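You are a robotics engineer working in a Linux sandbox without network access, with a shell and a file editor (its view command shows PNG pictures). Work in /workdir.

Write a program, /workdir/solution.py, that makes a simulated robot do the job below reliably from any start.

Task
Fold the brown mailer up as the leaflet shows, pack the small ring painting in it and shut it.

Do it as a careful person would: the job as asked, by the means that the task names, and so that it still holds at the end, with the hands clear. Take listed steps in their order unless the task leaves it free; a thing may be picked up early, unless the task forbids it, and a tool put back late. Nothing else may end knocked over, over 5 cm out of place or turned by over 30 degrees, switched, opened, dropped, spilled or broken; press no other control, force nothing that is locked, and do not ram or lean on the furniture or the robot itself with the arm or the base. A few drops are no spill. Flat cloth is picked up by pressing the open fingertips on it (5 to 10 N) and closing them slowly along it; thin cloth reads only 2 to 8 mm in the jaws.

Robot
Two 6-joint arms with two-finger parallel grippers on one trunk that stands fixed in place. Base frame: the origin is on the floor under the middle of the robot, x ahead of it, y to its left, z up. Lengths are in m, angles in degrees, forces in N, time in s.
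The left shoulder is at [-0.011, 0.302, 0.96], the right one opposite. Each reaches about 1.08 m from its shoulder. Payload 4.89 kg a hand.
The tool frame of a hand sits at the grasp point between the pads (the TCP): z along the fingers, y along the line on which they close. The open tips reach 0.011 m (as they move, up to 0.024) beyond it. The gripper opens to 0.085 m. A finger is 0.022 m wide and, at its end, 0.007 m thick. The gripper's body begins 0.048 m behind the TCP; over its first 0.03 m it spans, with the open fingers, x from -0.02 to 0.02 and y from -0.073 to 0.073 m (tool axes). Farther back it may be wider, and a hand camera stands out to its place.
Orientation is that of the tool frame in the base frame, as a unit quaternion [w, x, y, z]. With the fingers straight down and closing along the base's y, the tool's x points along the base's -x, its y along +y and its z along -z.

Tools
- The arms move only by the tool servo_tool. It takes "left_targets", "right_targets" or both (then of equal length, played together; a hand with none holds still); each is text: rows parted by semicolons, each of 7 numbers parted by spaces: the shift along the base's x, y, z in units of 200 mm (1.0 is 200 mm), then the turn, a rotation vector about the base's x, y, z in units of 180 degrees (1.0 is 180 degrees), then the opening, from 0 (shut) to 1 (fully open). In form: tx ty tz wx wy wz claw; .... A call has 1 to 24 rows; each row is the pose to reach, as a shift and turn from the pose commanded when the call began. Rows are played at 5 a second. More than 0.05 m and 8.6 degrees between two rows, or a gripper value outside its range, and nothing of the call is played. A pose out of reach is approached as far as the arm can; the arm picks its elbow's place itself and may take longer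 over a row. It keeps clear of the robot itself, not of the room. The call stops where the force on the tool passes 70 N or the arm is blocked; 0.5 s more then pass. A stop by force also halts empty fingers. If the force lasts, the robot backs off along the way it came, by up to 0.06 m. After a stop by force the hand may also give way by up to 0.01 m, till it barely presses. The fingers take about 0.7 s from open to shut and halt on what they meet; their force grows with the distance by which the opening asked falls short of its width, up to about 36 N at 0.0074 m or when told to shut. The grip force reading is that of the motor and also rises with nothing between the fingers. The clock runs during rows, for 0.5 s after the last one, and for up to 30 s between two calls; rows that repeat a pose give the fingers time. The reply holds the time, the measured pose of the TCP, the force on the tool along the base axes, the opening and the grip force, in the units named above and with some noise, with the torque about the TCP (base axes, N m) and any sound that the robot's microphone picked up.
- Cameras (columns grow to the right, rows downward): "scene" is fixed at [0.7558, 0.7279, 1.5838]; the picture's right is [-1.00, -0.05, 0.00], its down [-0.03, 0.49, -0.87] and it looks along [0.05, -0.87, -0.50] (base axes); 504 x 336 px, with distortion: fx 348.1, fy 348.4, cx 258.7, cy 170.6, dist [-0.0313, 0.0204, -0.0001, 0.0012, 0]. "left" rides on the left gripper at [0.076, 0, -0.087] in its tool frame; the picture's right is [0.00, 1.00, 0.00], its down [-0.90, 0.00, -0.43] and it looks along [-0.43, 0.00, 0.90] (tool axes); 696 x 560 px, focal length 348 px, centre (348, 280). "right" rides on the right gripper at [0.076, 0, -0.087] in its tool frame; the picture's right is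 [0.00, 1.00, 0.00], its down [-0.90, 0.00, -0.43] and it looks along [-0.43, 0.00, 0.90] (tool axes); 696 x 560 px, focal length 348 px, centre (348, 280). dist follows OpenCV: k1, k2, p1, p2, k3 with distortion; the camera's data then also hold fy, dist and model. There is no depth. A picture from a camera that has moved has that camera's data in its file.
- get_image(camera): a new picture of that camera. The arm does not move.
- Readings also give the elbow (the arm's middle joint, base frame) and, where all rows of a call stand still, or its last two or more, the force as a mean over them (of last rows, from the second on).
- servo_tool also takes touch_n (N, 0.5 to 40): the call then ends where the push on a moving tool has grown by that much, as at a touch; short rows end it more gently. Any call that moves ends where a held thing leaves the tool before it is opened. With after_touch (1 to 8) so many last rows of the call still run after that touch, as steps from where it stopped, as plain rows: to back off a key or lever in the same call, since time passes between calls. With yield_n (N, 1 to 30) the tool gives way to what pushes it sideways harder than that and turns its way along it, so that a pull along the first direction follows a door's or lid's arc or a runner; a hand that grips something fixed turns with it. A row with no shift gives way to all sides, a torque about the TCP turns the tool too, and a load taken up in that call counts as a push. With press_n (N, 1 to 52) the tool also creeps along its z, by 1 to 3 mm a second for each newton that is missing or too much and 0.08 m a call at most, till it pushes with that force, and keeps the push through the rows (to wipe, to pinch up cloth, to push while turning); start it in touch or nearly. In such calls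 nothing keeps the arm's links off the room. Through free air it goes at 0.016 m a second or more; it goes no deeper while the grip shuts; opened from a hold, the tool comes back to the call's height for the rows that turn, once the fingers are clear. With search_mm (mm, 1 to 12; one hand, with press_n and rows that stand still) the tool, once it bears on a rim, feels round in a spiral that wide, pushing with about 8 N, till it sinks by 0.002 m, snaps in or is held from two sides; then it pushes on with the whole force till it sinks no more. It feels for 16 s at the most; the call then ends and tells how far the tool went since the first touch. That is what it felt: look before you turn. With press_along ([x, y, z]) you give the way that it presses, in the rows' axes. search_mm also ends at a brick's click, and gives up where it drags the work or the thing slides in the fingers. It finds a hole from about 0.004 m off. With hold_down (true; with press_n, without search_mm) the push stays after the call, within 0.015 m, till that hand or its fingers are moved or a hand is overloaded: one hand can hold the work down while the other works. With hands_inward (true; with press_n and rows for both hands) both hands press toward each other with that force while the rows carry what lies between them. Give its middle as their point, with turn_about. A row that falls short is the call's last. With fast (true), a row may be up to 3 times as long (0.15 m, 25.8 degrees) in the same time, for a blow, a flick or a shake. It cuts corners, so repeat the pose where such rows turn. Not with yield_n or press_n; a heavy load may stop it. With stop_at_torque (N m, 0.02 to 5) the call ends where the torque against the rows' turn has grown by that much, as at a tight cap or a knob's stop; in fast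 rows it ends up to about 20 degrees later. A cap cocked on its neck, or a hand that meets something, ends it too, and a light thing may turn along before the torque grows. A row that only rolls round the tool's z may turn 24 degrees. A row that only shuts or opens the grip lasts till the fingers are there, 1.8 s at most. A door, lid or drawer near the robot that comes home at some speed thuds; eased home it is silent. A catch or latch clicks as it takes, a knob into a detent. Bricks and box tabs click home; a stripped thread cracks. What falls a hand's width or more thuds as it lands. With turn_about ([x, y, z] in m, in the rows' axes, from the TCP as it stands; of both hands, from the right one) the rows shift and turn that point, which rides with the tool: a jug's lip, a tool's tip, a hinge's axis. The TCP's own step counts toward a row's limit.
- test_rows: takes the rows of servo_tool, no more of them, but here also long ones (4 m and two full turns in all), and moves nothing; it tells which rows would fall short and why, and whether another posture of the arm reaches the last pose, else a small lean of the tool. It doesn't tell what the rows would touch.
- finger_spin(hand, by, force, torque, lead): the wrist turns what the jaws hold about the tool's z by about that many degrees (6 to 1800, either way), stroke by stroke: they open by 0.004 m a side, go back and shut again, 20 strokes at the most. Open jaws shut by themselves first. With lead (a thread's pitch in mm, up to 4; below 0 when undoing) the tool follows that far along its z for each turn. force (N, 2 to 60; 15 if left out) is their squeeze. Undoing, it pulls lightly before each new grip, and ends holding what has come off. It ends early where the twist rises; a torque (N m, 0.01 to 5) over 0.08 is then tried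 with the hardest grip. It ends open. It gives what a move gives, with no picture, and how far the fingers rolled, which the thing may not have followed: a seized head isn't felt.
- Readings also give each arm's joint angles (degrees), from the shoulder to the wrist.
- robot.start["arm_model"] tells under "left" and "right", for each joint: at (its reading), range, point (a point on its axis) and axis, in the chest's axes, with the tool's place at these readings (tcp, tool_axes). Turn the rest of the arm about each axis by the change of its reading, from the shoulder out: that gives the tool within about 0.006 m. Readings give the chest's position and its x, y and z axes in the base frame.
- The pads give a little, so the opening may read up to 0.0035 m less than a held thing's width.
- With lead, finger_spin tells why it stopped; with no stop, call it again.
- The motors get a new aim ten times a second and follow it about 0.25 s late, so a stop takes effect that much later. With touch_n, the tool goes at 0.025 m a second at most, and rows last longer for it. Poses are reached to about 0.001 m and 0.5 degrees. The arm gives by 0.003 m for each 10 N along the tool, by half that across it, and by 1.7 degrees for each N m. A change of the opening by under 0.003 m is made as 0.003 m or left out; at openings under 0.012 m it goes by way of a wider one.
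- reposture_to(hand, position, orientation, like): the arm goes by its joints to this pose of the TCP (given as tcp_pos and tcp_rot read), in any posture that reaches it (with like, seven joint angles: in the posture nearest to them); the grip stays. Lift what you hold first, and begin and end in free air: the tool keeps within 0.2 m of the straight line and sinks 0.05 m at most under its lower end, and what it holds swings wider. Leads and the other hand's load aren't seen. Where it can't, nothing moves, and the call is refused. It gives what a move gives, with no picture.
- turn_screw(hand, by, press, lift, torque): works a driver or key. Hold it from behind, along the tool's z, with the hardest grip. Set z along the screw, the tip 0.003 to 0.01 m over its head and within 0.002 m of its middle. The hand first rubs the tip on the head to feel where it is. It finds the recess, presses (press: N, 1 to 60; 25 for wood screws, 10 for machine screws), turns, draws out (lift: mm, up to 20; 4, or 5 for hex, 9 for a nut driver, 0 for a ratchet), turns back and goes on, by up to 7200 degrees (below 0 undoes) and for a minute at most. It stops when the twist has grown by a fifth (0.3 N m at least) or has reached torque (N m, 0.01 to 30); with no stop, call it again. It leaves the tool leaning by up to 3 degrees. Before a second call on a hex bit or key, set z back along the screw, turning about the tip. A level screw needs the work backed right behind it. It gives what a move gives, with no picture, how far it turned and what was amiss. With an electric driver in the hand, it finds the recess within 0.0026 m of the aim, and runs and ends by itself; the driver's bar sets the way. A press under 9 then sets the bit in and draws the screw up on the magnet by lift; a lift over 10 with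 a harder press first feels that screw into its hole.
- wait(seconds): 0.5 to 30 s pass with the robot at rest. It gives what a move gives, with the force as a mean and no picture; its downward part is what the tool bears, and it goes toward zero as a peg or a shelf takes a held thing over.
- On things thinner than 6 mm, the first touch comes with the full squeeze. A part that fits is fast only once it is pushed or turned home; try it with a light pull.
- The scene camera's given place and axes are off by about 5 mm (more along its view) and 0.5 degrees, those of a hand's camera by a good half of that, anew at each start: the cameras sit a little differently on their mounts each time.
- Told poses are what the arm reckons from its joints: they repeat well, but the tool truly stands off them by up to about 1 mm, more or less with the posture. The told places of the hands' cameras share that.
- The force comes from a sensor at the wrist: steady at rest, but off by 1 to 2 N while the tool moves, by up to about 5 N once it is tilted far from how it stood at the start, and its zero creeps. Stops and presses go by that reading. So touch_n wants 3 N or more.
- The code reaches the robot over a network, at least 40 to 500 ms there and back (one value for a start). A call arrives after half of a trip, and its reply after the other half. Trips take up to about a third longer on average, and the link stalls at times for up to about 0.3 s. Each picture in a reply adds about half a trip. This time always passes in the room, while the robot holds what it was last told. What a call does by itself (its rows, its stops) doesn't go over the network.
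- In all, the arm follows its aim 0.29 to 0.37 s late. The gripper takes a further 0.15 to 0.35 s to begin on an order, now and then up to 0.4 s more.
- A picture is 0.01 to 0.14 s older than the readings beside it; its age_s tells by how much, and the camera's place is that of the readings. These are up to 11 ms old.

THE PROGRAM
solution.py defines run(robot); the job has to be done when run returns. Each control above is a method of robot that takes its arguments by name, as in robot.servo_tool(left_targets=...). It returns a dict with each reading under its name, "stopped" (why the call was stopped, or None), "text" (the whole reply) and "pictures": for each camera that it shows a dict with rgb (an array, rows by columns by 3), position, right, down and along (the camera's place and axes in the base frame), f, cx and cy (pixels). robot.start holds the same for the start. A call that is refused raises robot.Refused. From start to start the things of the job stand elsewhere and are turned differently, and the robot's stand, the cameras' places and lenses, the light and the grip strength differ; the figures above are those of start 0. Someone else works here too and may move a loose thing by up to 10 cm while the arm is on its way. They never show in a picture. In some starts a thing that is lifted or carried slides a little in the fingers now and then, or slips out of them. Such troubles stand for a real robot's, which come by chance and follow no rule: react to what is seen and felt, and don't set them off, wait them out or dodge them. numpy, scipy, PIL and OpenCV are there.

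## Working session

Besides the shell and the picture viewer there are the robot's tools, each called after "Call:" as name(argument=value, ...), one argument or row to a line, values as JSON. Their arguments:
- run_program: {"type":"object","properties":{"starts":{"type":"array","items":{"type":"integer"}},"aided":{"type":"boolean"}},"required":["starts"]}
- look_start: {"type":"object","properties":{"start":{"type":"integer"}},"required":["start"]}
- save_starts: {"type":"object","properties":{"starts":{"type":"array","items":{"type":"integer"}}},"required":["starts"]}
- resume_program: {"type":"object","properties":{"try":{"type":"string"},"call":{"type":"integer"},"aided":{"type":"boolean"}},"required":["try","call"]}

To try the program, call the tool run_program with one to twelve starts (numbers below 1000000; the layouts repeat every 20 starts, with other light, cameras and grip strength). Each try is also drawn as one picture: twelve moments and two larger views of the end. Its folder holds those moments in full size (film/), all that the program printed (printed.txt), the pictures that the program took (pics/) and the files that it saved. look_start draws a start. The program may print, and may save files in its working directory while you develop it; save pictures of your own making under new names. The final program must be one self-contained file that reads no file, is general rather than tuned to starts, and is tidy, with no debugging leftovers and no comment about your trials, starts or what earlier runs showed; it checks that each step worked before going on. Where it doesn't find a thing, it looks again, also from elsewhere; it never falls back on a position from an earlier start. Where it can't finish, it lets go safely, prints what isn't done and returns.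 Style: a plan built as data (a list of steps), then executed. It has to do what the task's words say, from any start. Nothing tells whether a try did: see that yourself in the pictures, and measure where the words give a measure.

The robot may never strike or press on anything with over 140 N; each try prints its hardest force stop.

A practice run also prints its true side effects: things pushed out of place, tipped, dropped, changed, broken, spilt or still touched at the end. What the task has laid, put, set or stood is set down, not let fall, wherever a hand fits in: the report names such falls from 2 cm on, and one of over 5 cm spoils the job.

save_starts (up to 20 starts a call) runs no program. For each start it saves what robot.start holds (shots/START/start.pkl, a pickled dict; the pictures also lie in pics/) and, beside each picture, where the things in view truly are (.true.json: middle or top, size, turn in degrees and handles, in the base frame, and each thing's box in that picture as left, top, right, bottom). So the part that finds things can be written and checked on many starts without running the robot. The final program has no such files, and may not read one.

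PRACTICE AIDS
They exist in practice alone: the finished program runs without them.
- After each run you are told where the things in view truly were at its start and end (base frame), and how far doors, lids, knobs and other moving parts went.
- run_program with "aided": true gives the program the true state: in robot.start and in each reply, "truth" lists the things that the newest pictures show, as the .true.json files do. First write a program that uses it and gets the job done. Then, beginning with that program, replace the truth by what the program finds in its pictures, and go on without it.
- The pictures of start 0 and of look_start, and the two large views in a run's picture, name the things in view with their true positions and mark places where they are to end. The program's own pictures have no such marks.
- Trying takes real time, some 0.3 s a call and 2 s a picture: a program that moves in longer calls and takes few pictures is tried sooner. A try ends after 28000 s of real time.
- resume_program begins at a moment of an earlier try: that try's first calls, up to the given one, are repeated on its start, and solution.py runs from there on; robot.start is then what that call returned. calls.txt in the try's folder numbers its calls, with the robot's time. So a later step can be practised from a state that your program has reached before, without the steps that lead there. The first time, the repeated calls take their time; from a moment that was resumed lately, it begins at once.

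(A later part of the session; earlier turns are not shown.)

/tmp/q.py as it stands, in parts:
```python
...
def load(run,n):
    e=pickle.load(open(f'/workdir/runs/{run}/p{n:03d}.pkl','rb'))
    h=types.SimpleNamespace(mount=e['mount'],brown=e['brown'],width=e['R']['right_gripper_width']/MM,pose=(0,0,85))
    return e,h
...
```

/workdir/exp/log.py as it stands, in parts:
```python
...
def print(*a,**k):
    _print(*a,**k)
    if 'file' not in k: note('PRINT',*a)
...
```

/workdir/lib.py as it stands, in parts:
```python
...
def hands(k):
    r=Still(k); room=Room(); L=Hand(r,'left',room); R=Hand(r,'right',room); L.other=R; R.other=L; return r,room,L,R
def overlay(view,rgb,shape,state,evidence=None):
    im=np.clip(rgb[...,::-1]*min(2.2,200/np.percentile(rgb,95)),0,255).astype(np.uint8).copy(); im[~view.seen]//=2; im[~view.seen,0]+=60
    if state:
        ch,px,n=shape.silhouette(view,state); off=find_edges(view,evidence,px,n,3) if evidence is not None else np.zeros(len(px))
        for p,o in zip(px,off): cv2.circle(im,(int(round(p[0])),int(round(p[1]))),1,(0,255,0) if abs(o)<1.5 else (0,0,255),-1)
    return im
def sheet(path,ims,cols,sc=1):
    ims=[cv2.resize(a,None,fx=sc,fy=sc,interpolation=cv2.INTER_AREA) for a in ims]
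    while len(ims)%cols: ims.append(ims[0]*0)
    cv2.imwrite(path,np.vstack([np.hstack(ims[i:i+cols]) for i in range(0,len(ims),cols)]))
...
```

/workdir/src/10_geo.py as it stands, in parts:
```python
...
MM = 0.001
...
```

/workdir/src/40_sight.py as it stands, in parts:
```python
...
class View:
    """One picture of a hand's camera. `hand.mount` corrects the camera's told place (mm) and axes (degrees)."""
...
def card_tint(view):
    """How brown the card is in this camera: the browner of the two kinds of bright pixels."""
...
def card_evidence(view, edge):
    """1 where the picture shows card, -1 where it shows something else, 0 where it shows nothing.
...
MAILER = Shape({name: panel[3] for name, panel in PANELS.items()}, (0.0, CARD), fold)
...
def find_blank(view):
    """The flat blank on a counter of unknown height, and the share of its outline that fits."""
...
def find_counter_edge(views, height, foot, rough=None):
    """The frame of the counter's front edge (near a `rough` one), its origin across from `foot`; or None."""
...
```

View /workdir/runs/101_start49/pics/000_right.png

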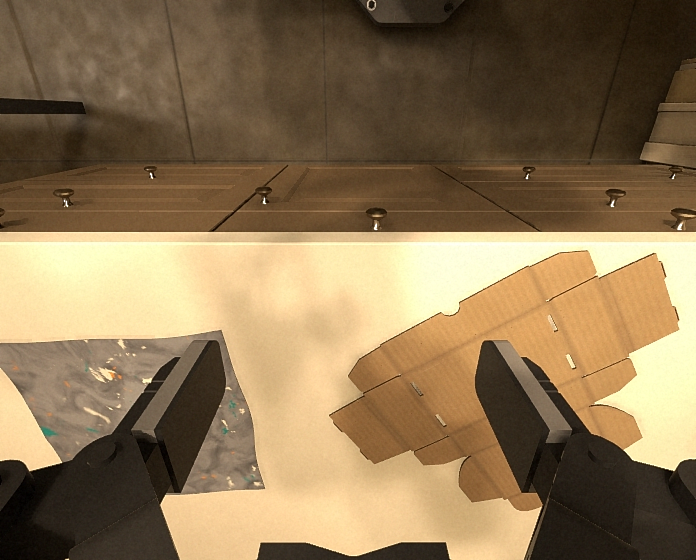

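```bash
cd /workdir; cat src/60_job.py; grep -n "def find_counter_edge" -A48 src/40_sight.py; grep -n "def find_blank" -A32 src/40_sight.py; ls shots
```

```text
# ---------------------------------------------------------------- what the robot knows

class Job:
    """The hands, and what the right hand's camera has shown of the mailer, the painting and the counter."""

    def __init__(self, robot):
        self.robot, self.room = robot, Room()
        self.left, self.right = Hand(robot, "left", self.room), Hand(robot, "right", self.room)
        self.left.other, self.right.other = self.right, self.left
        self.box, self.folds, self.locked, self.painting = None, {}, {}, None
        self.ground, self.first_views, self.height_felt = None, None, False
        self.stations = {}
        self.wary = True    # whether to glance at a thing before a hand closes in on it

    @property
    def edge(self):
        return self.room.edge

    @property
    def flat(self):
        return self.folds.get("front", 0) < 45

    def note_mailer(self, state):
        self.box, self.folds = frame_of(state), {name: state[name] for name in PANELS if state.get(name, 0) > 8}
        self.room.things["mailer"] = self.box.to_base(card_points(self.folds))

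    def note_painting(self, state):
        self.painting = state
        self.room.things["painting"] = PAINTING.rim(state)[0][::3]

    def packed(self):
        return np.abs(self.box.to_local(frame_of(self.painting).origin)[:2]).max() < BASE_V + 10

    def picture(self):
        return View(self.robot.get_image(camera="right")["pictures"]["right"], self.right)

    def view_of(self, target, azimuth=-90, span=430, slants=(18, 30, 42)):
        """A picture of the target, from as near to this azimuth (from the counter's edge) as the arm gets."""
        for turn, slant, more in sorted(itertools.product(range(-120, 121, 15), slants, (0, 100, 200)),
                                        key=lambda option: abs(option[0]) + 3 * option[1] + option[2]):
            pose = vantage(target, self.edge.yaw + azimuth + turn, slant, span + more)
            if self.right.room_at([pose], self.left.joints, in_air=True) > 5 and self.right.route(pose):
                self.right.travel(pose, settle=1)
                break
        self.left.busy = self.right.busy = False
        return self.picture()

    def beside_painting(self, view):
        """The view without the part in which a painting that stands in the box hides the card."""
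        if self.painting and self.painting["lean"] > 45 and self.packed():
            view = copy.copy(view)
            view.seen = view.seen & (cv2.dilate(PAINTING.mask(view, self.painting), np.ones((15, 15), np.uint8)) == 0)
        return view, card_evidence(view, self.edge)

    def recognise(self, view, hoped):
        """Note the mailer as the picture shows it, with or without the folds `hoped` for; tell whether it does."""
        for turns in ((0,), range(-60, 61, 20)):
            state, share = find_mailer(*self.beside_painting(view), state_of(self.box, self.folds),
                                       hoped, self.locked, turns)
            if share > 0.55:
                self.note_mailer(state)
                return True
        return False

    def look(self, hoped=None):
        """Find the mailer anew, from elsewhere and farther off if need be; return the picture that shows it."""
        middle = self.room.things["mailer"].mean(axis=0)
        for azimuth, span in ((-90, 430), (-45, 430), (-135, 430), (-90, 560)):
            view = self.view_of(middle, azimuth, span)
            if self.recognise(view, hoped or {}):
                return view
        raise Trouble("the mailer is not to be seen")

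    def look_for_painting(self):
        """Find the painting outside the box, near where it was last or else along the counter."""
        here = self.edge.to_local(self.box.origin)[0]
        spots = [painting_pose(self.painting)[0]] if self.painting else []
        for spot in spots + [self.edge.at(here + along, 150) for along in (-250, 0, -450, 300, 550)]:
            for _ in range(3):
                state, share = find_painting([self.view_of(spot, azimuth, 380) for azimuth in (-90, 0)], self.edge)
                if share < 0.1:
                    break
                aim, spot = spot, painting_pose(state)[0]
                if share > 0.28 and np.linalg.norm(spot - aim) < 0.09:
                    return self.note_painting(state)
        raise Trouble("the painting is not to be seen")

    def confirm(self, thing="mailer"):
        """Glance at the thing before a hand closes in: it has to lie where it was seen."""
        if not self.wary:
            return
        view = self.picture()
        if thing == "painting" and not self.packed():
            share = agreement(view, painting_evidence(view, self.edge), PAINTING, self.painting)
        else:
            share = agreement(*self.beside_painting(view), MAILER, state_of(self.box, self.folds))
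        if share < 0.25:
            raise Trouble(f"the {thing} is no longer where it was")
380:def find_counter_edge(views, height, foot, rough=None):
381-    """The frame of the counter's front edge (near a `rough` one), its origin across from `foot`; or None."""
382-    points = []
383-    for view in views:
384-        evidence = counter_evidence(view)
385-        rise = np.dstack(np.gradient(cv2.GaussianBlur(evidence.astype(np.float32), (0, 0), 3))[::-1])
386-        top = (evidence > 0).astype(np.uint8)
387-        pixels = np.argwhere(top > cv2.erode(top, np.ones((3, 3))))[::2, ::-1]
388-        normals = -rise[pixels[:, 1], pixels[:, 0]]
389-        normals /= np.linalg.norm(normals, axis=1, keepdims=True) + 1e-9
390-        beyond = sample(view.light, pixels + 22 * normals)
391-        offsets = find_edges(view, evidence, pixels, normals, 2)
392-        good = np.isfinite(offsets) & (beyond > 0) & (beyond < 0.4)
393-        points += list(view.on_level((pixels + offsets[:, None] * normals)[good], height))
394-    points = np.array([(p - foot)[:2] / MM for p in points if rough is None or abs(rough.to_local(p)[1]) < 50])
395-    if len(points) < 60:
396-        return None
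397-    votes = [(np.histogram(points @ heading(way)[:2], bins=np.arange(0, 1500, 8))[0], way) for way in range(360)]
398-    counts, way = max(votes, key=lambda vote: vote[0].max())
399-    inward, depth = heading(way)[:2], 8 * counts.argmax() + 4
400-    for band in (10, 5, 3, 2):
401-        near = points[np.abs(points @ inward - depth) < band]
402-        if len(near) < 40:
403-            return None
404-        normal = np.linalg.svd(near - near.mean(axis=0), full_matrices=False)[2][1]
405-        inward = normal * np.sign(normal @ inward)
406-        depth = near.mean(axis=0) @ inward
407-    return Frame([*(foot[:2] + MM * depth * inward), height], bearing(inward) - 90)
408-
409-
410-class Ground:
411-    """A map of the counter's top that tells where other things lie."""
412-
413-    CELL = 10.0     # mm
414-    CORNER = np.array([-700.0, 0.0])
415-
416-    def __init__(self, edge, views, blank):
417-        """A shadow or a tall thing hides a cell in some views only, so the views vote."""
418-        self.edge = edge
419-        cells = np.moveaxis(np.indices((190, 55)), 0, -1) * self.CELL + self.CORNER
420-        places = edge.to_base(at_height(cells.reshape(-1, 2), 0.0))
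421-        votes = np.zeros(len(places))
422-        for view in views:
423-            free = 1 - cv2.dilate(MAILER.mask(view, blank), np.ones((15, 15), np.uint8))
424-            votes += sample(cv2.blur(counter_evidence(view), (7, 7)) * free, view.project(places))
425-        taken = (votes.reshape(cells.shape[:2]) < -0.1) & (cells[..., 1] > 15)
426-        self.gaps = self.CELL * (ndimage.distance_transform_edt(~ndimage.binary_opening(taken, np.ones((3, 3)))) - 0.5)
427-
428-    def gap(self, points):
295:def find_blank(view):
296-    """The flat blank on a counter of unknown height, and the share of its outline that fits."""
297-    evidence = card_evidence(view, None)
298-    guesses = [guess for pixels in blobs(evidence)[:1] for drop in range(250, 650, 50)
299-               for guess in guesses_on(view, pixels, {"z": view.told_place[2] / MM - drop},
300-                                       BLANK_MIDDLE, range(0, 360, 15))]
301-    if not guesses:
302-        return None, 0.0
303-    state = MAILER.match(view, evidence, guesses, ("x", "y", "z", "yaw"))
304-    return MAILER.fit([(view, evidence)], state, dict(x=50, y=50, z=50, yaw=20), reaches=(14, 10, 5, 3, 3))
305-
306-
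307-def find_mailer(view, evidence, last, hoped, locked, turns):
308-    """The mailer, and the share of its outline that fits.
309-
310-    It is sought near its `last` state, with and without the folds `hoped` for. `locked` folds do not give.
311-    """
312-    last = {**dict.fromkeys(hoped, 0.0), **last, **locked}
313-    likely = {name: angle for name, angle in {**last, **hoped}.items() if name in PANELS and name not in locked}
314-    guesses = [{**last, "yaw": last["yaw"] + turn,
315-                **{name: last[name] + part * (angle - last[name]) for name, angle in hoped.items()}}
316-               for part in ((0, 0.35, 0.7, 1) if hoped else (0,)) for turn in turns]
317-    state = MAILER.match(view, evidence, guesses, ("x", "y", "yaw", *likely), likely)
318-    slack = {name: 1.5 for name in ("lid", "flap", ("wing", 1), ("wing", -1))}
319-    spreads = {"x": 10, "y": 10, "yaw": 5, **slack, **dict.fromkeys(likely, 4)}
320-    state, share = MAILER.fit([(view, evidence)], {**dict.fromkeys(slack, 0.0), **state}, spreads, reaches=(8, 4, 3, 3))
321-    return {name: value for name, value in state.items() if name in last}, share
322-
323-
324-def find_painting(views, edge):
325-    """The painting, and the share of its outline that fits: in its holder, or else upright or flat on the counter."""
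326-    shown = [(view, painting_evidence(view, edge)) for view in views]
327-    rests = ((HOLDER_SEAT, 90.0, {}), (0.0, 90.0, {"heel": 5, "z": 1}), (0.0, 0.0, {"lean": 5}))
0
1
10
11
12
13
14
15
16
17
18
19
2
3
4
5
6
7
8
9
```

```bash
cd /workdir; sed -n 1,135p src/40_sight.py; cat lib.py vt.py py
```

```text
# ---------------------------------------------------------------- sight

PAINTING_LENGTH, PAINTING_HEIGHT, PAINTING_THICKNESS = PAINTING_SIZE = 127.0, 89.0, 17.0
DOUBT = 6.0             # evidence that a fold has to gain by leaving its likely angle
PAINTING_LEAN = (-41.0, 72.0)   # v of its lower edge, and its angle, when it leans on the box's front wall
COUNTER_DEPTH = 500.0   # mm of the counter that are searched
HOLDER_SEAT = 11.5      # mm from the counter to the lower edge of the painting in its holder


class View:
    """One picture of a hand's camera. `hand.mount` corrects the camera's told place (mm) and axes (degrees)."""

    def __init__(self, picture, hand):
        self.told_place = np.array(picture["position"])
        self.told_axes = np.column_stack([picture["right"], picture["down"], picture["along"]])
        self.focal, self.centre, self.hand = picture["f"], np.array([picture["cx"], picture["cy"]]) - 0.5, hand
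        rgb = cv2.GaussianBlur(picture["rgb"].astype(np.float32), (0, 0), 0.7) + 3
        self.tint = cv2.GaussianBlur(np.log(rgb[..., 0] / rgb[..., 2]), (0, 0), 0.7)
        self.light = rgb.mean(axis=2)
        self.seen = self.beside_robot(hand)
        self.light /= np.percentile(self.light[self.seen], 93)

    def camera(self):
        mount = self.hand.mount
        return (self.told_place + MM * self.told_axes @ mount[:3],
                self.told_axes @ from_rotvec(np.radians(mount[3:])))

    def project(self, points):
        place, axes = self.camera()
        local = (points - place) @ axes
        return self.centre + self.focal * local[:, :2] / np.maximum(local[:, 2:], 0.01)

    def on_level(self, pixels, height):
        """Where the rays through these pixels meet a level plane; rays that miss it end far away."""
        place, axes = self.camera()
        rays = at_height((pixels - self.centre) / self.focal, 1.0) @ axes.T
        return place + rays * (height - place[2]) / np.minimum(rays[:, 2:], -0.05)

    def beside_robot(self, hand):
        """The part of the picture that neither the hand's own fingers nor the other arm hide."""
        hidden = np.zeros(self.light.shape, np.uint8)
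        place, axes, _ = hand.measured(0)
        half, tip = hand.width / 2, tip_reach(hand.width)
        blocks = [((-19, 23), (-30, 30), (-65, -49))]
        for side in (1, -1):
            blocks += [((-11, 11), side * np.array([half, half + 8]), (tip - 20, tip)),
                       ((-11, 11), side * np.array([half, half + 13]), (tip - 46, tip - 20)),
                       ((-16, 16), side * np.array([0.8 * half, half + 30]), (-65, tip - 46)),
                       ((-19, 19), side * np.array([0.55 * half, half + 30]), (-65, tip - 58))]
        for block in blocks:
            corners = self.project(place + MM * np.array(list(itertools.product(*block))) @ axes.T)
            cv2.fillConvexPoly(hidden, cv2.convexHull(corners.astype(np.int32)), 1)
        other = hand.other
        place, axes, _ = other.measured(0)
        fingers = finger_balls(other.width)
        centres = np.vstack([other.arm.body(other.joints), place + MM * fingers[:, :3] @ axes.T])
        depths = (centres - self.told_place) @ self.told_axes[:, 2] / MM
        for pixel, depth, radius in zip(self.project(centres), depths, np.r_[BODY_RADII, fingers[:, 3]]):
            if depth > 1.5 * radius:
                cv2.circle(hidden, tuple(int(x) for x in pixel), int(1.2 * self.focal * radius / depth), 1, -1)
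        return cv2.dilate(hidden, np.ones((17, 17), np.uint8)) == 0

    def over_counter(self, edge):
        rows, columns = np.indices(self.light.shape)
        ground = self.on_level(np.c_[columns.ravel(), rows.ravel()], edge.origin[2])
        return (edge.to_local(ground)[:, 1] > 2).reshape(self.light.shape)


def sample(image, pixels):
    """The image's values at these pixels; zero outside it."""
    pixels = np.asarray(pixels)
    return ndimage.map_coordinates(image, [pixels[..., 1], pixels[..., 0]], output=np.float32, order=1)


def soft(value, threshold, width):
    """-1 well below the threshold, 1 well above it."""
    return np.clip((value - threshold) / width, -1, 1)


def card_tint(view):
    """How brown the card is in this camera: the browner of the two kinds of bright pixels."""
    tints = view.tint[view.seen & (view.light > 0.45)]
    split = np.percentile(tints, [50, 99]).mean()
    for _ in range(10):
        brown = np.median(tints[tints > split])
        split = (brown + np.median(tints[tints <= split])) / 2
    return brown


def card_evidence(view, edge):
    """1 where the picture shows card, -1 where it shows something else, 0 where it shows nothing.

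    The floor is brownish too, but darker than lit card and less brown than shaded card.
    """
    brown = soft(view.tint, view.hand.brown - 0.19, 0.07)
    lit = np.minimum(brown, soft(view.light, 0.36, 0.06))
    if edge is None:
        return view.seen * lit
    shaded = np.minimum(soft(view.tint, view.hand.brown + 0.11, 0.06), soft(view.light, 0.16, 0.03))
    return view.seen * np.where(view.over_counter(edge), brown, np.maximum(lit, shaded))


def blue_evidence(view):
    """The same for those faces of the painting that look upward: they are bluish, even where they gleam."""
    return view.seen * np.minimum(-soft(view.light, 0.7, 0.05), -soft(view.tint, view.hand.brown - 0.43, 0.05))


def painting_evidence(view, edge):
    """The same for the whole painting, the darkest thing on the counter. Its wooden holder may hide part of it."""
    dark = np.where(view.tint < view.hand.brown - 0.1, -soft(view.light, 0.37, 0.05), 0)
    return view.seen * np.where(view.over_counter(edge), dark, np.minimum(dark, np.maximum(blue_evidence(view), 0)))


def counter_evidence(view):
    """The same for the counter's pale top."""
    return view.seen * np.minimum(-soft(view.tint, view.hand.brown - 0.19, 0.07), soft(view.light, 0.62, 0.06))


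def find_edges(view, evidence, pixels, normals, reach):
    """How far along each outward normal the thing's edge lies; NaN where the picture shows none."""
    steps = np.arange(-reach - 4, reach + 4.1, 0.5)
    lines = pixels[:, None] + steps[:, None] * normals[:, None]
    drop = np.r_[np.ones(8), 0, -np.ones(8)] / 8
    score = ndimage.correlate1d(sample(evidence, lines), drop)[:, 8:-8] - 0.2 * np.abs(steps[8:-8]) / reach
    best = score.argmax(axis=1)
    slope = np.abs(np.gradient(sample(view.light, lines), axis=1))
    near = best[:, None] + np.arange(3, 14)
    weights = np.take_along_axis(slope, near, axis=1) ** 3 + 1e-12
    return np.where(score.max(axis=1) > 1.15, (weights * steps[near]).sum(axis=1) / weights.sum(axis=1), np.nan)


class Shape:
    """A thing made of flat parts. A state (mm, degrees) holds x, y, z, yaw and the angles that `arrange` uses."""
import glob
for _f in sorted(glob.glob('/workdir/src/[1-9]*.py'))+['/workdir/devlib.py']: exec(compile(open(_f).read(),_f,'exec'))
class Still:
    def __init__(s,k): s.start=startdata(k)
def hands(k):
    r=Still(k); room=Room(); L=Hand(r,'left',room); R=Hand(r,'right',room); L.other=R; R.other=L; return r,room,L,R
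def overlay(view,rgb,shape,state,evidence=None):
    im=np.clip(rgb[...,::-1]*min(2.2,200/np.percentile(rgb,95)),0,255).astype(np.uint8).copy(); im[~view.seen]//=2; im[~view.seen,0]+=60
    if state:
        ch,px,n=shape.silhouette(view,state); off=find_edges(view,evidence,px,n,3) if evidence is not None else np.zeros(len(px))
        for p,o in zip(px,off): cv2.circle(im,(int(round(p[0])),int(round(p[1]))),1,(0,255,0) if abs(o)<1.5 else (0,0,255),-1)
    return im
def sheet(path,ims,cols,sc=1):
    ims=[cv2.resize(a,None,fx=sc,fy=sc,interpolation=cv2.INTER_AREA) for a in ims]
    while len(ims)%cols: ims.append(ims[0]*0)
    cv2.imwrite(path,np.vstack([np.hstack(ims[i:i+cols]) for i in range(0,len(ims),cols)]))
def logged(run,k):
    "the views that a try logged, with hands that stand as they stood"
    r,room,L,R=hands(k); out=[]
    for e in pickle.load(open(f'/workdir/runs/{run}_start{k}/log.pkl','rb')):
        L.reply,R.reply=e['L'],e['R']; v=View(e['pic'],R if e.get('hand','right')=='right' else L); v.rgb=e['pic']['rgb']; v.truth={'truth':e['truth']}; v.tag=e.get('tag',''); v.entry=e; out.append(v)
    return out,L,R
from lib import *
import sys
def load(run):
    "job stand-ins for the logged pictures of a run"
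    S=pickle.load(open(sorted(glob.glob(f'runs/{run}/step*.pkl'))[0],'rb')); k=int(run.split('start')[1])
    out=[]; es=[pickle.load(open(f,'rb'))|{'n':int(f[-7:-4])} for f in sorted(glob.glob(f'runs/{run}/p[0-9]*.pkl'))]
    for i,e in enumerate(es):
        r=Still(k); r.start={**r.start,**S['model']}; job=Job(r); job.left.reply,job.right.reply=e['L'],e['R']
        st=e['state']; F=lambda x: Frame(*x[1:]) if x else None
        job.room.edge=F(st['edge']); job.right.brown=e['brown']; hand=getattr(job,e['hand']); hand.mount=e['mount']
        if st['box']: job.note_mailer(state_of(F(st['box']),st['folds']))
        job.painting=st['painting'] and {'heel':0.0,**st['painting']}; job.locked=st.get('locked',{})
        last=i+1==len(es) or es[i+1]['step']!=e['step']
        e.update(job=job,H=hand,last=last,run=run); out.append(e)
    return out
NAMES={'front':'front wall','back':'back wall','lid':'lid','flap':'tuck flap'}
for _s,_n in ((1,'right'),(-1,'left')):
    for _a,_b in (('front ear','front ear'),('back ear','back ear'),('outer','outer wall'),('top','wall top'),('inner','inner wall'),('wing','lid wing')): NAMES[_a,_s]=_n+' '+_b
def truefolds(r):
    T=things(r); return {k:T['brown mailer '+n]['now'] for k,n in NAMES.items() if 'brown mailer '+n in T}
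def short(k): return k if isinstance(k,str) else {'front ear':'fe','back ear':'be'}.get(k[0],k[0])+'+-'[k[1]<0]
#!/bin/bash
cd /workdir; PYTHONPATH=/workdir:$PYTHONPATH exec python3 "$@"
```

Call:
save_starts(
  starts=[49,69,89,109,129,149,169,189,209,229,249,269,289,309,329,349,369,389,409,429],
)

```text
shots/49: start.pkl, pics/000_scene.true.json, pics/000_right.true.json, pics/000_left.true.json
shots/69: start.pkl, pics/000_scene.true.json, pics/000_right.true.json, pics/000_left.true.json
shots/89: start.pkl, pics/000_scene.true.json, pics/000_right.true.json, pics/000_left.true.json
shots/109: start.pkl, pics/000_scene.true.json, pics/000_right.true.json, pics/000_left.true.json
shots/129: start.pkl, pics/000_scene.true.json, pics/000_right.true.json, pics/000_left.true.json
shots/149: start.pkl, pics/000_scene.true.json, pics/000_right.true.json, pics/000_left.true.json
shots/169: start.pkl, pics/000_scene.true.json, pics/000_right.true.json, pics/000_left.true.json
shots/189: start.pkl, pics/000_scene.true.json, pics/000_right.true.json, pics/000_left.true.json
shots/209: start.pkl, pics/000_scene.true.json, pics/000_right.true.json, pics/000_left.true.json
shots/229: start.pkl, pics/000_scene.true.json, pics/000_right.true.json, pics/000_left.true.json
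shots/249: start.pkl, pics/000_scene.true.json, pics/000_right.true.json, pics/000_left.true.json
shots/269: start.pkl, pics/000_scene.true.json, pics/000_right.true.json, pics/000_left.true.json
shots/289: start.pkl, pics/000_scene.true.json, pics/000_right.true.json, pics/000_left.true.json
shots/309: start.pkl, pics/000_scene.true.json, pics/000_right.true.json, pics/000_left.true.json
shots/329: start.pkl, pics/000_scene.true.json, pics/000_right.true.json, pics/000_left.true.json
shots/349: start.pkl, pics/000_scene.true.json, pics/000_right.true.json, pics/000_left.true.json
shots/369: start.pkl, pics/000_scene.true.json, pics/000_right.true.json, pics/000_left.true.json
shots/389: start.pkl, pics/000_scene.true.json, pics/000_right.true.json, pics/000_left.true.json
shots/409: start.pkl, pics/000_scene.true.json, pics/000_right.true.json, pics/000_left.true.json
shots/429: start.pkl, pics/000_scene.true.json, pics/000_right.true.json, pics/000_left.true.json
```

```bash
cd /workdir; cat devlib.py | head -60; cat > g1.py <<'E'
from lib import *
import sys,json
for k in map(int,sys.argv[1:]):
    r,room,L,R=hands(k); pic=r.start['pictures']['right']; v=View(pic,R); R.brown=card_tint(v)
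    st,sh=find_blank(v)
    e=find_counter_edge([v],MM*st['z'],L.arm.base) if st else None
    bright=v.seen&(v.light>0.8)
    T={t['name']:t for t in json.load(open(f'shots/{k}/pics/000_right.true.json'))} if 0 else None
    print(k,'brown %.2f counter %.2f diff %.2f'%(R.brown,np.median(v.tint[bright]),R.brown-np.median(v.tint[bright])),'rgb',np.median(pic['rgb'][bright],axis=0),'share %.2f'%sh,st and {a:round(b,1) for a,b in st.items()},'edge',e and round(e.yaw,1),flush=True)
E
./py g1.py 9 49 69 89 109 129 149 169 189 209 229 249 269 289 309 329 349 369 389 409 429
```

```text
# ---- development only
import json, pickle, os, time
np.set_printoptions(suppress=True,precision=4,linewidth=200)
ONLY=['lid']
def things(r):
    t=r['truth']; t=t['things'] if isinstance(t,dict) else t
    return {x['name']:x for x in t}
def angles(r):
    if 'truth' not in r: return ''
    T=things(r); m=T.get('brown mailer',{})
    return ', '.join('%s %.0f'%(k[13:].replace('right','R').replace('left','L').replace(' wall',''),v['now']) for k,v in sorted(T.items()) if 'now' in v and abs(v['now'])>1.5 and (not ONLY or any(o in k for o in ONLY)))+' '+str((m.get('centre'),m.get('yaw'),m.get('tilt')))
def truebox(r):
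    T=things(r); ref={'brown mailer':('centre',0,0),'brown mailer back wall':('pivot',0,61.5),'brown mailer front wall':('pivot',0,-61.5),'brown mailer left outer wall':('pivot',-93.2,0),'brown mailer right outer wall':('pivot',93.2,0)}
    A=[];Bq=[]; ys=[np.radians(T['brown mailer']['yaw'])]
    for k,(f,u,v) in ref.items():
        if k in T: A.append([u/1000,v/1000]); Bq.append(T[k][f][:2])
    yaw=ys[0]; A=np.array(A);Bq=np.array(Bq)
    if len(A)>=4:
        a=A-A.mean(0); b=Bq-Bq.mean(0); y2=np.arctan2((a[:,0]*b[:,1]-a[:,1]*b[:,0]).sum(),(a*b).sum()); yaw=yaw+0.5*((y2-yaw+np.pi)%(2*np.pi)-np.pi)
    R=np.array([[np.cos(yaw),-np.sin(yaw)],[np.sin(yaw),np.cos(yaw)]])
    return Frame([*(Bq-A@R.T).mean(0),0.911],np.degrees(yaw))
def startdata(k): return pickle.load(open(f'/workdir/shots/{k%20}/start.pkl','rb'))
def trueedge(k):
    "origin at the foot of the left base; u along the edge to the right, v into the counter"
    a,c=json.load(open('/workdir/edges.json'))[str(k%20)]; n=heading(a); L=np.array([0.06,0.42,0.911])
    return Frame(L+n*(c-n@L),a-90)
def say(h,tag='',fr=None):
    r=h.reply; F=h.force; p=h.measured(0); t=p[0]+p[1][:,2]*tip_reach(h.width)*MM
    extra={k:v for k,v in r.items() if not k.startswith(('left','right','chest')) and k not in('text','t','truth','pictures','stopped')}
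    if fr: t=fr.to_local(t); F=F@fr.axes
    print('%-10s t%.0f %s tip'%(tag,r['t'],h.name[0]),np.round(t,1 if fr else 4),'w%.1f F'%h.width,np.round(F,1),angles(r),extra or '',(r['stopped'] or '')[:60])
def explain(h,poses):
    other=h.other.arm.body(h.other.joints)
    for i,p in enumerate(poses):
        j=h.arm.solve(p)
        if j is None: print('  no IK at',i,h.room.edge.to_local(p[0]).round(0)); continue
        b=h.arm.body(j); g=distance.cdist(b,other)/MM-BODY_RADII[:,None]-BODY_RADII
        print(' ',i,h.room.edge.to_local(p[0]).round(0),j.round(0),'slack %.0f self %.0f %s counter %.0f stand %.0f air %.0f'%(h.arm.slack(j),g.min(),tuple(int(x) for x in np.unravel_index(g.argmin(),g.shape)),h.room.gap_to_counter(b[3:],BODY_RADII[3:]),h.arm.gap_to_stand(b[11:],BODY_RADII[11:]),h.room_at([p],None,True)))
9 brown 0.88 counter 0.44 diff 0.44 rgb [254. 221. 162.] share 0.87 {'z': np.float64(911.0), 'yaw': np.float64(304.0), 'x': np.float64(742.9), 'y': np.float64(-4.7)} edge -89.7
49 brown 0.88 counter 0.44 diff 0.44 rgb [254. 221. 162.] share 0.87 {'z': np.float64(911.0), 'yaw': np.float64(304.0), 'x': np.float64(742.9), 'y': np.float64(-4.7)} edge -89.7
69 brown 0.88 counter 0.44 diff 0.44 rgb [254. 221. 162.] share 0.87 {'z': np.float64(911.0), 'yaw': np.float64(304.0), 'x': np.float64(742.9), 'y': np.float64(-4.7)} edge -89.7
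89 brown 0.88 counter 0.44 diff 0.44 rgb [254. 221. 162.] share 0.87 {'z': np.float64(911.0), 'yaw': np.float64(304.0), 'x': np.float64(742.9), 'y': np.float64(-4.7)} edge -89.7
109 brown 0.88 counter 0.44 diff 0.44 rgb [254. 221. 162.] share 0.87 {'z': np.float64(911.0), 'yaw': np.float64(304.0), 'x': np.float64(742.9), 'y': np.float64(-4.7)} edge -89.7
129 brown 0.88 counter 0.44 diff 0.44 rgb [254. 221. 162.] share 0.87 {'z': np.float64(911.0), 'yaw': np.float64(304.0), 'x': np.float64(742.9), 'y': np.float64(-4.7)} edge -89.7
149 brown 0.88 counter 0.44 diff 0.44 rgb [254. 221. 162.] share 0.87 {'z': np.float64(911.0), 'yaw': np.float64(304.0), 'x': np.float64(742.9), 'y': np.float64(-4.7)} edge -89.7
169 brown 0.88 counter 0.44 diff 0.44 rgb [254. 221. 162.] share 0.87 {'z': np.float64(911.0), 'yaw': np.float64(304.0), 'x': np.float64(742.9), 'y': np.float64(-4.7)} edge -89.7
189 brown 0.88 counter 0.44 diff 0.44 rgb [254. 221. 162.] share 0.87 {'z': np.float64(911.0), 'yaw': np.float64(304.0), 'x': np.float64(742.9), 'y': np.float64(-4.7)} edge -89.7
209 brown 0.88 counter 0.44 diff 0.44 rgb [254. 221. 162.] share 0.87 {'z': np.float64(911.0), 'yaw': np.float64(304.0), 'x': np.float64(742.9), 'y': np.float64(-4.7)} edge -89.7
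229 brown 0.88 counter 0.44 diff 0.44 rgb [254. 221. 162.] share 0.87 {'z': np.float64(911.0), 'yaw': np.float64(304.0), 'x': np.float64(742.9), 'y': np.float64(-4.7)} edge -89.7
249 brown 0.88 counter 0.44 diff 0.44 rgb [254. 221. 162.] share 0.87 {'z': np.float64(911.0), 'yaw': np.float64(304.0), 'x': np.float64(742.9), 'y': np.float64(-4.7)} edge -89.7
269 brown 0.88 counter 0.44 diff 0.44 rgb [254. 221. 162.] share 0.87 {'z': np.float64(911.0), 'yaw': np.float64(304.0), 'x': np.float64(742.9), 'y': np.float64(-4.7)} edge -89.7
289 brown 0.88 counter 0.44 diff 0.44 rgb [254. 221. 162.] share 0.87 {'z': np.float64(911.0), 'yaw': np.float64(304.0), 'x': np.float64(742.9), 'y': np.float64(-4.7)} edge -89.7
309 brown 0.88 counter 0.44 diff 0.44 rgb [254. 221. 162.] share 0.87 {'z': np.float64(911.0), 'yaw': np.float64(304.0), 'x': np.float64(742.9), 'y': np.float64(-4.7)} edge -89.7
329 brown 0.88 counter 0.44 diff 0.44 rgb [254. 221. 162.] share 0.87 {'z': np.float64(911.0), 'yaw': np.float64(304.0), 'x': np.float64(742.9), 'y': np.float64(-4.7)} edge -89.7
349 brown 0.88 counter 0.44 diff 0.44 rgb [254. 221. 162.] share 0.87 {'z': np.float64(911.0), 'yaw': np.float64(304.0), 'x': np.float64(742.9), 'y': np.float64(-4.7)} edge -89.7
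369 brown 0.88 counter 0.44 diff 0.44 rgb [254. 221. 162.] share 0.87 {'z': np.float64(911.0), 'yaw': np.float64(304.0), 'x': np.float64(742.9), 'y': np.float64(-4.7)} edge -89.7
389 brown 0.88 counter 0.44 diff 0.44 rgb [254. 221. 162.] share 0.87 {'z': np.float64(911.0), 'yaw': np.float64(304.0), 'x': np.float64(742.9), 'y': np.float64(-4.7)} edge -89.7
409 brown 0.88 counter 0.44 diff 0.44 rgb [254. 221. 162.] share 0.87 {'z': np.float64(911.0), 'yaw': np.float64(304.0), 'x': np.float64(742.9), 'y': np.float64(-4.7)} edge -89.7
429 brown 0.88 counter 0.44 diff 0.44 rgb [254. 221. 162.] share 0.87 {'z': np.float64(911.0), 'yaw': np.float64(304.0), 'x': np.float64(742.9), 'y': np.float64(-4.7)} edge -89.7
```

```bash
cd /workdir; sed -i "s#^def startdata(k): .*#def startdata(k): return pickle.load(open(f'/workdir/shots/{k if os.path.exists(f\"/workdir/shots/{k}\") else k%20}/start.pkl','rb'))#" devlib.py; sed -i "s/{a:round(b,1) for/{a:round(float(b)) for/" g1.py; ./py g1.py 9 49 69 89 109 129 149 169 189 209 229 249 269 289 309 329 349 369 389 409 429
```

```text
9 brown 0.88 counter 0.44 diff 0.44 rgb [254. 221. 162.] share 0.87 {'z': 911, 'yaw': 304, 'x': 743, 'y': -5} edge -89.7
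49 brown 0.80 counter 0.37 diff 0.43 rgb [254. 233. 175.] share 0.13 {'z': 901, 'yaw': 67, 'x': 865, 'y': 14} edge -90.0
69 brown 0.88 counter 0.47 diff 0.41 rgb [231. 200. 144.] share 0.88 {'z': 911, 'yaw': 304, 'x': 744, 'y': 3} edge -89.7
89 brown 0.87 counter 0.47 diff 0.40 rgb [231. 193. 144.] share 0.91 {'z': 911, 'yaw': 304, 'x': 742, 'y': 2} edge -89.7
109 brown 0.79 counter 0.40 diff 0.39 rgb [240. 216. 160.] share 0.91 {'z': 915, 'yaw': 304, 'x': 748, 'y': 3} edge -89.9
129 brown 0.85 counter 0.47 diff 0.38 rgb [248. 212. 154.] share 0.93 {'z': 911, 'yaw': 304, 'x': 748, 'y': 0} edge -90.1
149 brown 0.87 counter 0.48 diff 0.39 rgb [234. 198. 144.] share 0.93 {'z': 910, 'yaw': 304, 'x': 749, 'y': -3} edge -90.0
169 brown 0.94 counter 0.49 diff 0.45 rgb [215. 185. 130.] share 0.93 {'z': 913, 'yaw': 304, 'x': 742, 'y': -2} edge -90.1
189 brown 0.84 counter 0.39 diff 0.45 rgb [247. 225. 166.] share 0.90 {'z': 912, 'yaw': 304, 'x': 741, 'y': -1} edge -89.9
209 brown 0.81 counter 0.40 diff 0.41 rgb [254. 227. 169.] share 0.93 {'z': 910, 'yaw': 304, 'x': 746, 'y': -1} edge -90.0
229 brown 0.84 counter 0.44 diff 0.40 rgb [224. 195. 144.] share 0.90 {'z': 917, 'yaw': 304, 'x': 746, 'y': 1} edge -89.8
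249 brown 0.86 counter 0.43 diff 0.43 rgb [229. 204. 147.] share 0.88 {'z': 917, 'yaw': 304, 'x': 745, 'y': 1} edge -89.8
269 brown 0.86 counter 0.47 diff 0.39 rgb [218. 186. 135.] share 0.87 {'z': 911, 'yaw': 304, 'x': 745, 'y': -1} edge -90.0
289 brown 0.90 counter 0.50 diff 0.41 rgb [234. 199. 141.] share 0.88 {'z': 912, 'yaw': 304, 'x': 745, 'y': 0} edge -89.7
309 brown 0.84 counter 0.47 diff 0.37 rgb [195. 167. 121.] share 0.11 {'z': 886, 'yaw': 58, 'x': 850, 'y': 14} edge -90.2
329 brown 0.85 counter 0.44 diff 0.42 rgb [205. 177. 131.] share 0.91 {'z': 904, 'yaw': 304, 'x': 748, 'y': 2} edge -89.8
349 brown 0.88 counter 0.50 diff 0.39 rgb [215. 180. 130.] share 0.90 {'z': 906, 'yaw': 304, 'x': 745, 'y': 0} edge -89.6
369 brown 0.86 counter 0.47 diff 0.39 rgb [226. 192. 140.] share 0.94 {'z': 907, 'yaw': 303, 'x': 750, 'y': -1} edge -90.4
389 brown 0.88 counter 0.48 diff 0.40 rgb [189. 157. 116.] share 0.89 {'z': 910, 'yaw': 304, 'x': 744, 'y': -2} edge -90.1
409 brown 0.83 counter 0.45 diff 0.37 rgb [220. 193. 139.] share 0.92 {'z': 911, 'yaw': 304, 'x': 749, 'y': -6} edge -90.2
429 brown 0.90 counter 0.50 diff 0.40 rgb [208. 174. 125.] share 0.90 {'z': 915, 'yaw': 303, 'x': 742, 'y': -3} edge -90.4
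```

```bash
cd /workdir; sed -n 135,295p src/40_sight.py; cat > g2.py <<'E'
from lib import *
import sys,json
ims=[]
for k in map(int,sys.argv[1:]):
    r,room,L,R=hands(k); pic=r.start['pictures']['right']; v=View(pic,R); R.brown=card_tint(v)
    st,sh=find_blank(v); ev=card_evidence(v,None)
    ims+=[overlay(v,pic['rgb'],MAILER,st,ev),np.dstack([(127+127*ev).astype(np.uint8)]*3)]
sheet('v/p.png',ims,2,0.7)
E
./py g2.py 49 309
```

```text
    """A thing made of flat parts. A state (mm, degrees) holds x, y, z, yaw and the angles that `arrange` uses."""

    def __init__(self, outlines, heights, arrange):
        self.arrange, self.faces, self.rims = arrange, {}, {}
        for name, outline in outlines.items():
            below, above = (at_height(outline, height) for height in heights)
            walls = [np.array([below[i - 1], below[i], above[i], above[i - 1]]) for i in range(len(outline))]
            self.faces[name] = [below, above] + (walls if np.ptp(heights) > CARD else [])
            points, ways = zip(*[along_outline(face, 5) for face in self.faces[name]])
            self.rims[name] = np.vstack(points), np.vstack(ways)

    def placed(self, state):
        frame = frame_of(state)
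        return {name: (MM * frame.axes @ turn, frame.to_base(shift))
                for name, (turn, shift) in self.arrange(state).items()}

    def rim(self, state):
        """Points along all edges of the shape, and for each a point a little farther along its edge."""
        parts = [(*self.rims[name], turn, shift) for name, (turn, shift) in self.placed(state).items()]
        return (np.vstack([points @ turn.T + shift for points, _, turn, shift in parts]),
                np.vstack([(points + ways) @ turn.T + shift for points, ways, turn, shift in parts]))

    def mask(self, view, state, scale=1.0):
        faces = [face @ turn.T + shift for name, (turn, shift) in self.placed(state).items()
                 for face in self.faces[name]]
        pixels = np.clip((view.project(np.vstack(faces)) + 0.5) * scale - 0.5, -2e4, 2e4)
        mask = np.zeros([int(size * scale) for size in view.light.shape], np.uint8)
        for polygon in np.split((16 * pixels).astype(np.int32), np.cumsum([len(face) for face in faces])[:-1]):
            cv2.fillPoly(mask, [polygon], 1, shift=4)
        return mask

    def silhouette(self, view, state):
        """Which points of the rim bound the shape in the picture, their pixels and their outward normals."""
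        pixels, ahead = (view.project(points) for points in self.rim(state))
        ways = ahead - pixels
        lengths = np.linalg.norm(ways, axis=1, keepdims=True)
        normals = ways[:, ::-1] * [1, -1] / np.maximum(lengths, 1e-9)
        mask = self.mask(view, state, 3)
        free = [np.max([sample(mask, 3 * (pixels + side * way * normals) + 1) for way in (0.9, 3, 6)], axis=0) < 0.5
                for side in (1, -1)]
        normals *= np.where(free[0], 1, -1)[:, None]
        shown = sample(view.seen.astype(np.uint8), pixels + 4 * normals) > 0.9
        chosen = np.flatnonzero((free[0] != free[1]) & shown & (lengths[:, 0] > 0.25))
        return chosen, pixels[chosen], normals[chosen]

    def match(self, view, evidence, guesses, keys, likely=None):
        """The state, near the best of the guesses, that covers most of the evidence.

        The angles in `likely` keep their values unless the picture speaks against them.
        """
        half, quarter = (cv2.resize(evidence.astype(np.float32), None, fx=scale, fy=scale,
                                    interpolation=cv2.INTER_AREA) for scale in (0.5, 0.25))

        def score(state):
            doubt = sum(np.sqrt(abs(state[name] - angle)) + max(0, -state[name])
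                        for name, angle in (likely or {}).items())
            return float((half * self.mask(view, state, 0.5)).sum()) - DOUBT * doubt

        def slide(state):
            covered = cv2.matchTemplate(np.pad(quarter, 30), self.mask(view, state, 0.25).astype(np.float32),
                                        cv2.TM_CCORR)
            middle = self.rim(state)[0].mean(axis=0)
            pixel = view.project(middle[None]) + 4 * (np.array(cv2.minMaxLoc(covered)[3]) - 30)
            shift = (view.on_level(pixel, middle[2])[0] - middle) / MM
            return {**state, "x": state["x"] + shift[0], "y": state["y"] + shift[1]}

        def climb(state):
            best = score(state)
            for step in (16, 8, 4):
                gained = True
                while gained:
                    gained = False
                    for key, way in itertools.product(keys, (step, -step)):
                        trial = {**state, key: state[key] + (way / 2 if key == "yaw" else way)}
                        value = score(trial)
                        if value > best:
                            state, best, gained = trial, value, True
            return state

        return max(map(climb, sorted(map(slide, guesses), key=score)[-4:]), key=score)

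    def fit(self, shown, state, spreads, mount=None, reaches=(10, 5, 3, 3)):
        """Move the state's values named in `spreads` till the silhouette lies on the edges in the pictures.

        `shown` holds pairs of a view and its evidence. A camera's `mount`, if given, is corrected too.
        Returns the state and the share of the silhouette that lies on an edge.
        """
        keys = list(spreads)
        start = np.r_[[state[key] for key in keys], [] if mount is None else np.zeros(6)]
        spread = np.r_[list(spreads.values()), [] if mount is None else [3, 3, 3, 0.3, 0.3, 0.3]]

        def at(values):
            if mount is not None:
                mount[:] = values[len(keys):]
            return {**state, **dict(zip(keys, values))}

        def misses(values):
            points = self.rim(at(values))[0]
            return np.concatenate([((view.project(points[chosen]) - goals) * normals).sum(axis=1)
                                   for view, chosen, goals, normals in found])

        values = start if mount is None else np.r_[start[:len(keys)], mount]
        for reach in reaches:
            found, count = [], 0
            for view, evidence in shown:
                chosen, pixels, normals = self.silhouette(view, at(values))
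                offsets = find_edges(view, evidence, pixels, normals, reach)
                good, count = np.isfinite(offsets), count + len(chosen)
                found.append((view, chosen[good], (pixels + offsets[:, None] * normals)[good], normals[good]))
            miss = misses(values)
            slopes = np.array([(misses(values + 0.1 * nudge) - miss) / 0.1 for nudge in np.eye(len(values))]).T
            change = np.zeros(len(values))
            for _ in range(8):
                weighted = slopes.T / (1 + ((miss + slopes @ change) / (0.25 * reach)) ** 2)
                change = -np.linalg.solve(weighted @ slopes + np.diag(spread ** -2.0),
                                          weighted @ miss + (values - start) / spread ** 2)
            values = values + change
        share = (np.abs(misses(values)) < 1.5).sum() / max(count, 80 * len(shown))
        return at(values), share


def frame_of(state):
    return Frame(MM * np.array([state["x"], state["y"], state["z"]]), state["yaw"])


def state_of(frame, angles):
    return {**dict(zip("xyz", frame.origin / MM)), "yaw": frame.yaw, **angles}


def rest_painting(state):
    """The painting rests at the frame's origin, raised by `lean` toward +v and turned by `heel` in its own plane."""
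    turn = turning([1, 0, 0], state["lean"]) @ turning(UP, state["heel"])
    return {"painting": (turn, UP * (np.abs(turn[2]) @ PAINTING_SIZE) / 2)}


def painting_pose(state):
    """The painting's middle, and its axes along its length, its height and its thickness."""
    turn, middle = PAINTING.placed(state)["painting"]
    return middle, turn / MM


MAILER = Shape({name: panel[3] for name, panel in PANELS.items()}, (0.0, CARD), fold)
PAINTING = Shape({"painting": mirrored([(PAINTING_LENGTH / 2, side * PAINTING_HEIGHT / 2) for side in (-1, 1)])},
                 (-PAINTING_THICKNESS / 2, PAINTING_THICKNESS / 2), rest_painting)


def blobs(evidence, opening=5, most=4):
    """The pixels of each connected patch of evidence, the largest first."""
    patches = cv2.morphologyEx((evidence > 0).astype(np.uint8), cv2.MORPH_OPEN, np.ones((opening, opening)))
    count, labels, stats, _ = cv2.connectedComponentsWithStats(patches)
    return [np.argwhere(labels == label)[:, ::-1]
            for label in sorted(range(1, count), key=lambda label: -stats[label, cv2.CC_STAT_AREA])[:most]]


def guesses_on(view, pixels, state, middle, yaws):
    """States at these yaws that put the shape's point `middle` (in its own frame) on the middle of a patch."""
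    spot = np.median(view.on_level(pixels, MM * (state["z"] + middle[2])), axis=0) / MM
    return [{**state, "yaw": yaw, **dict(zip("xy", spot - turning(UP, yaw) @ middle))} for yaw in yaws]


def find_blank(view):
```

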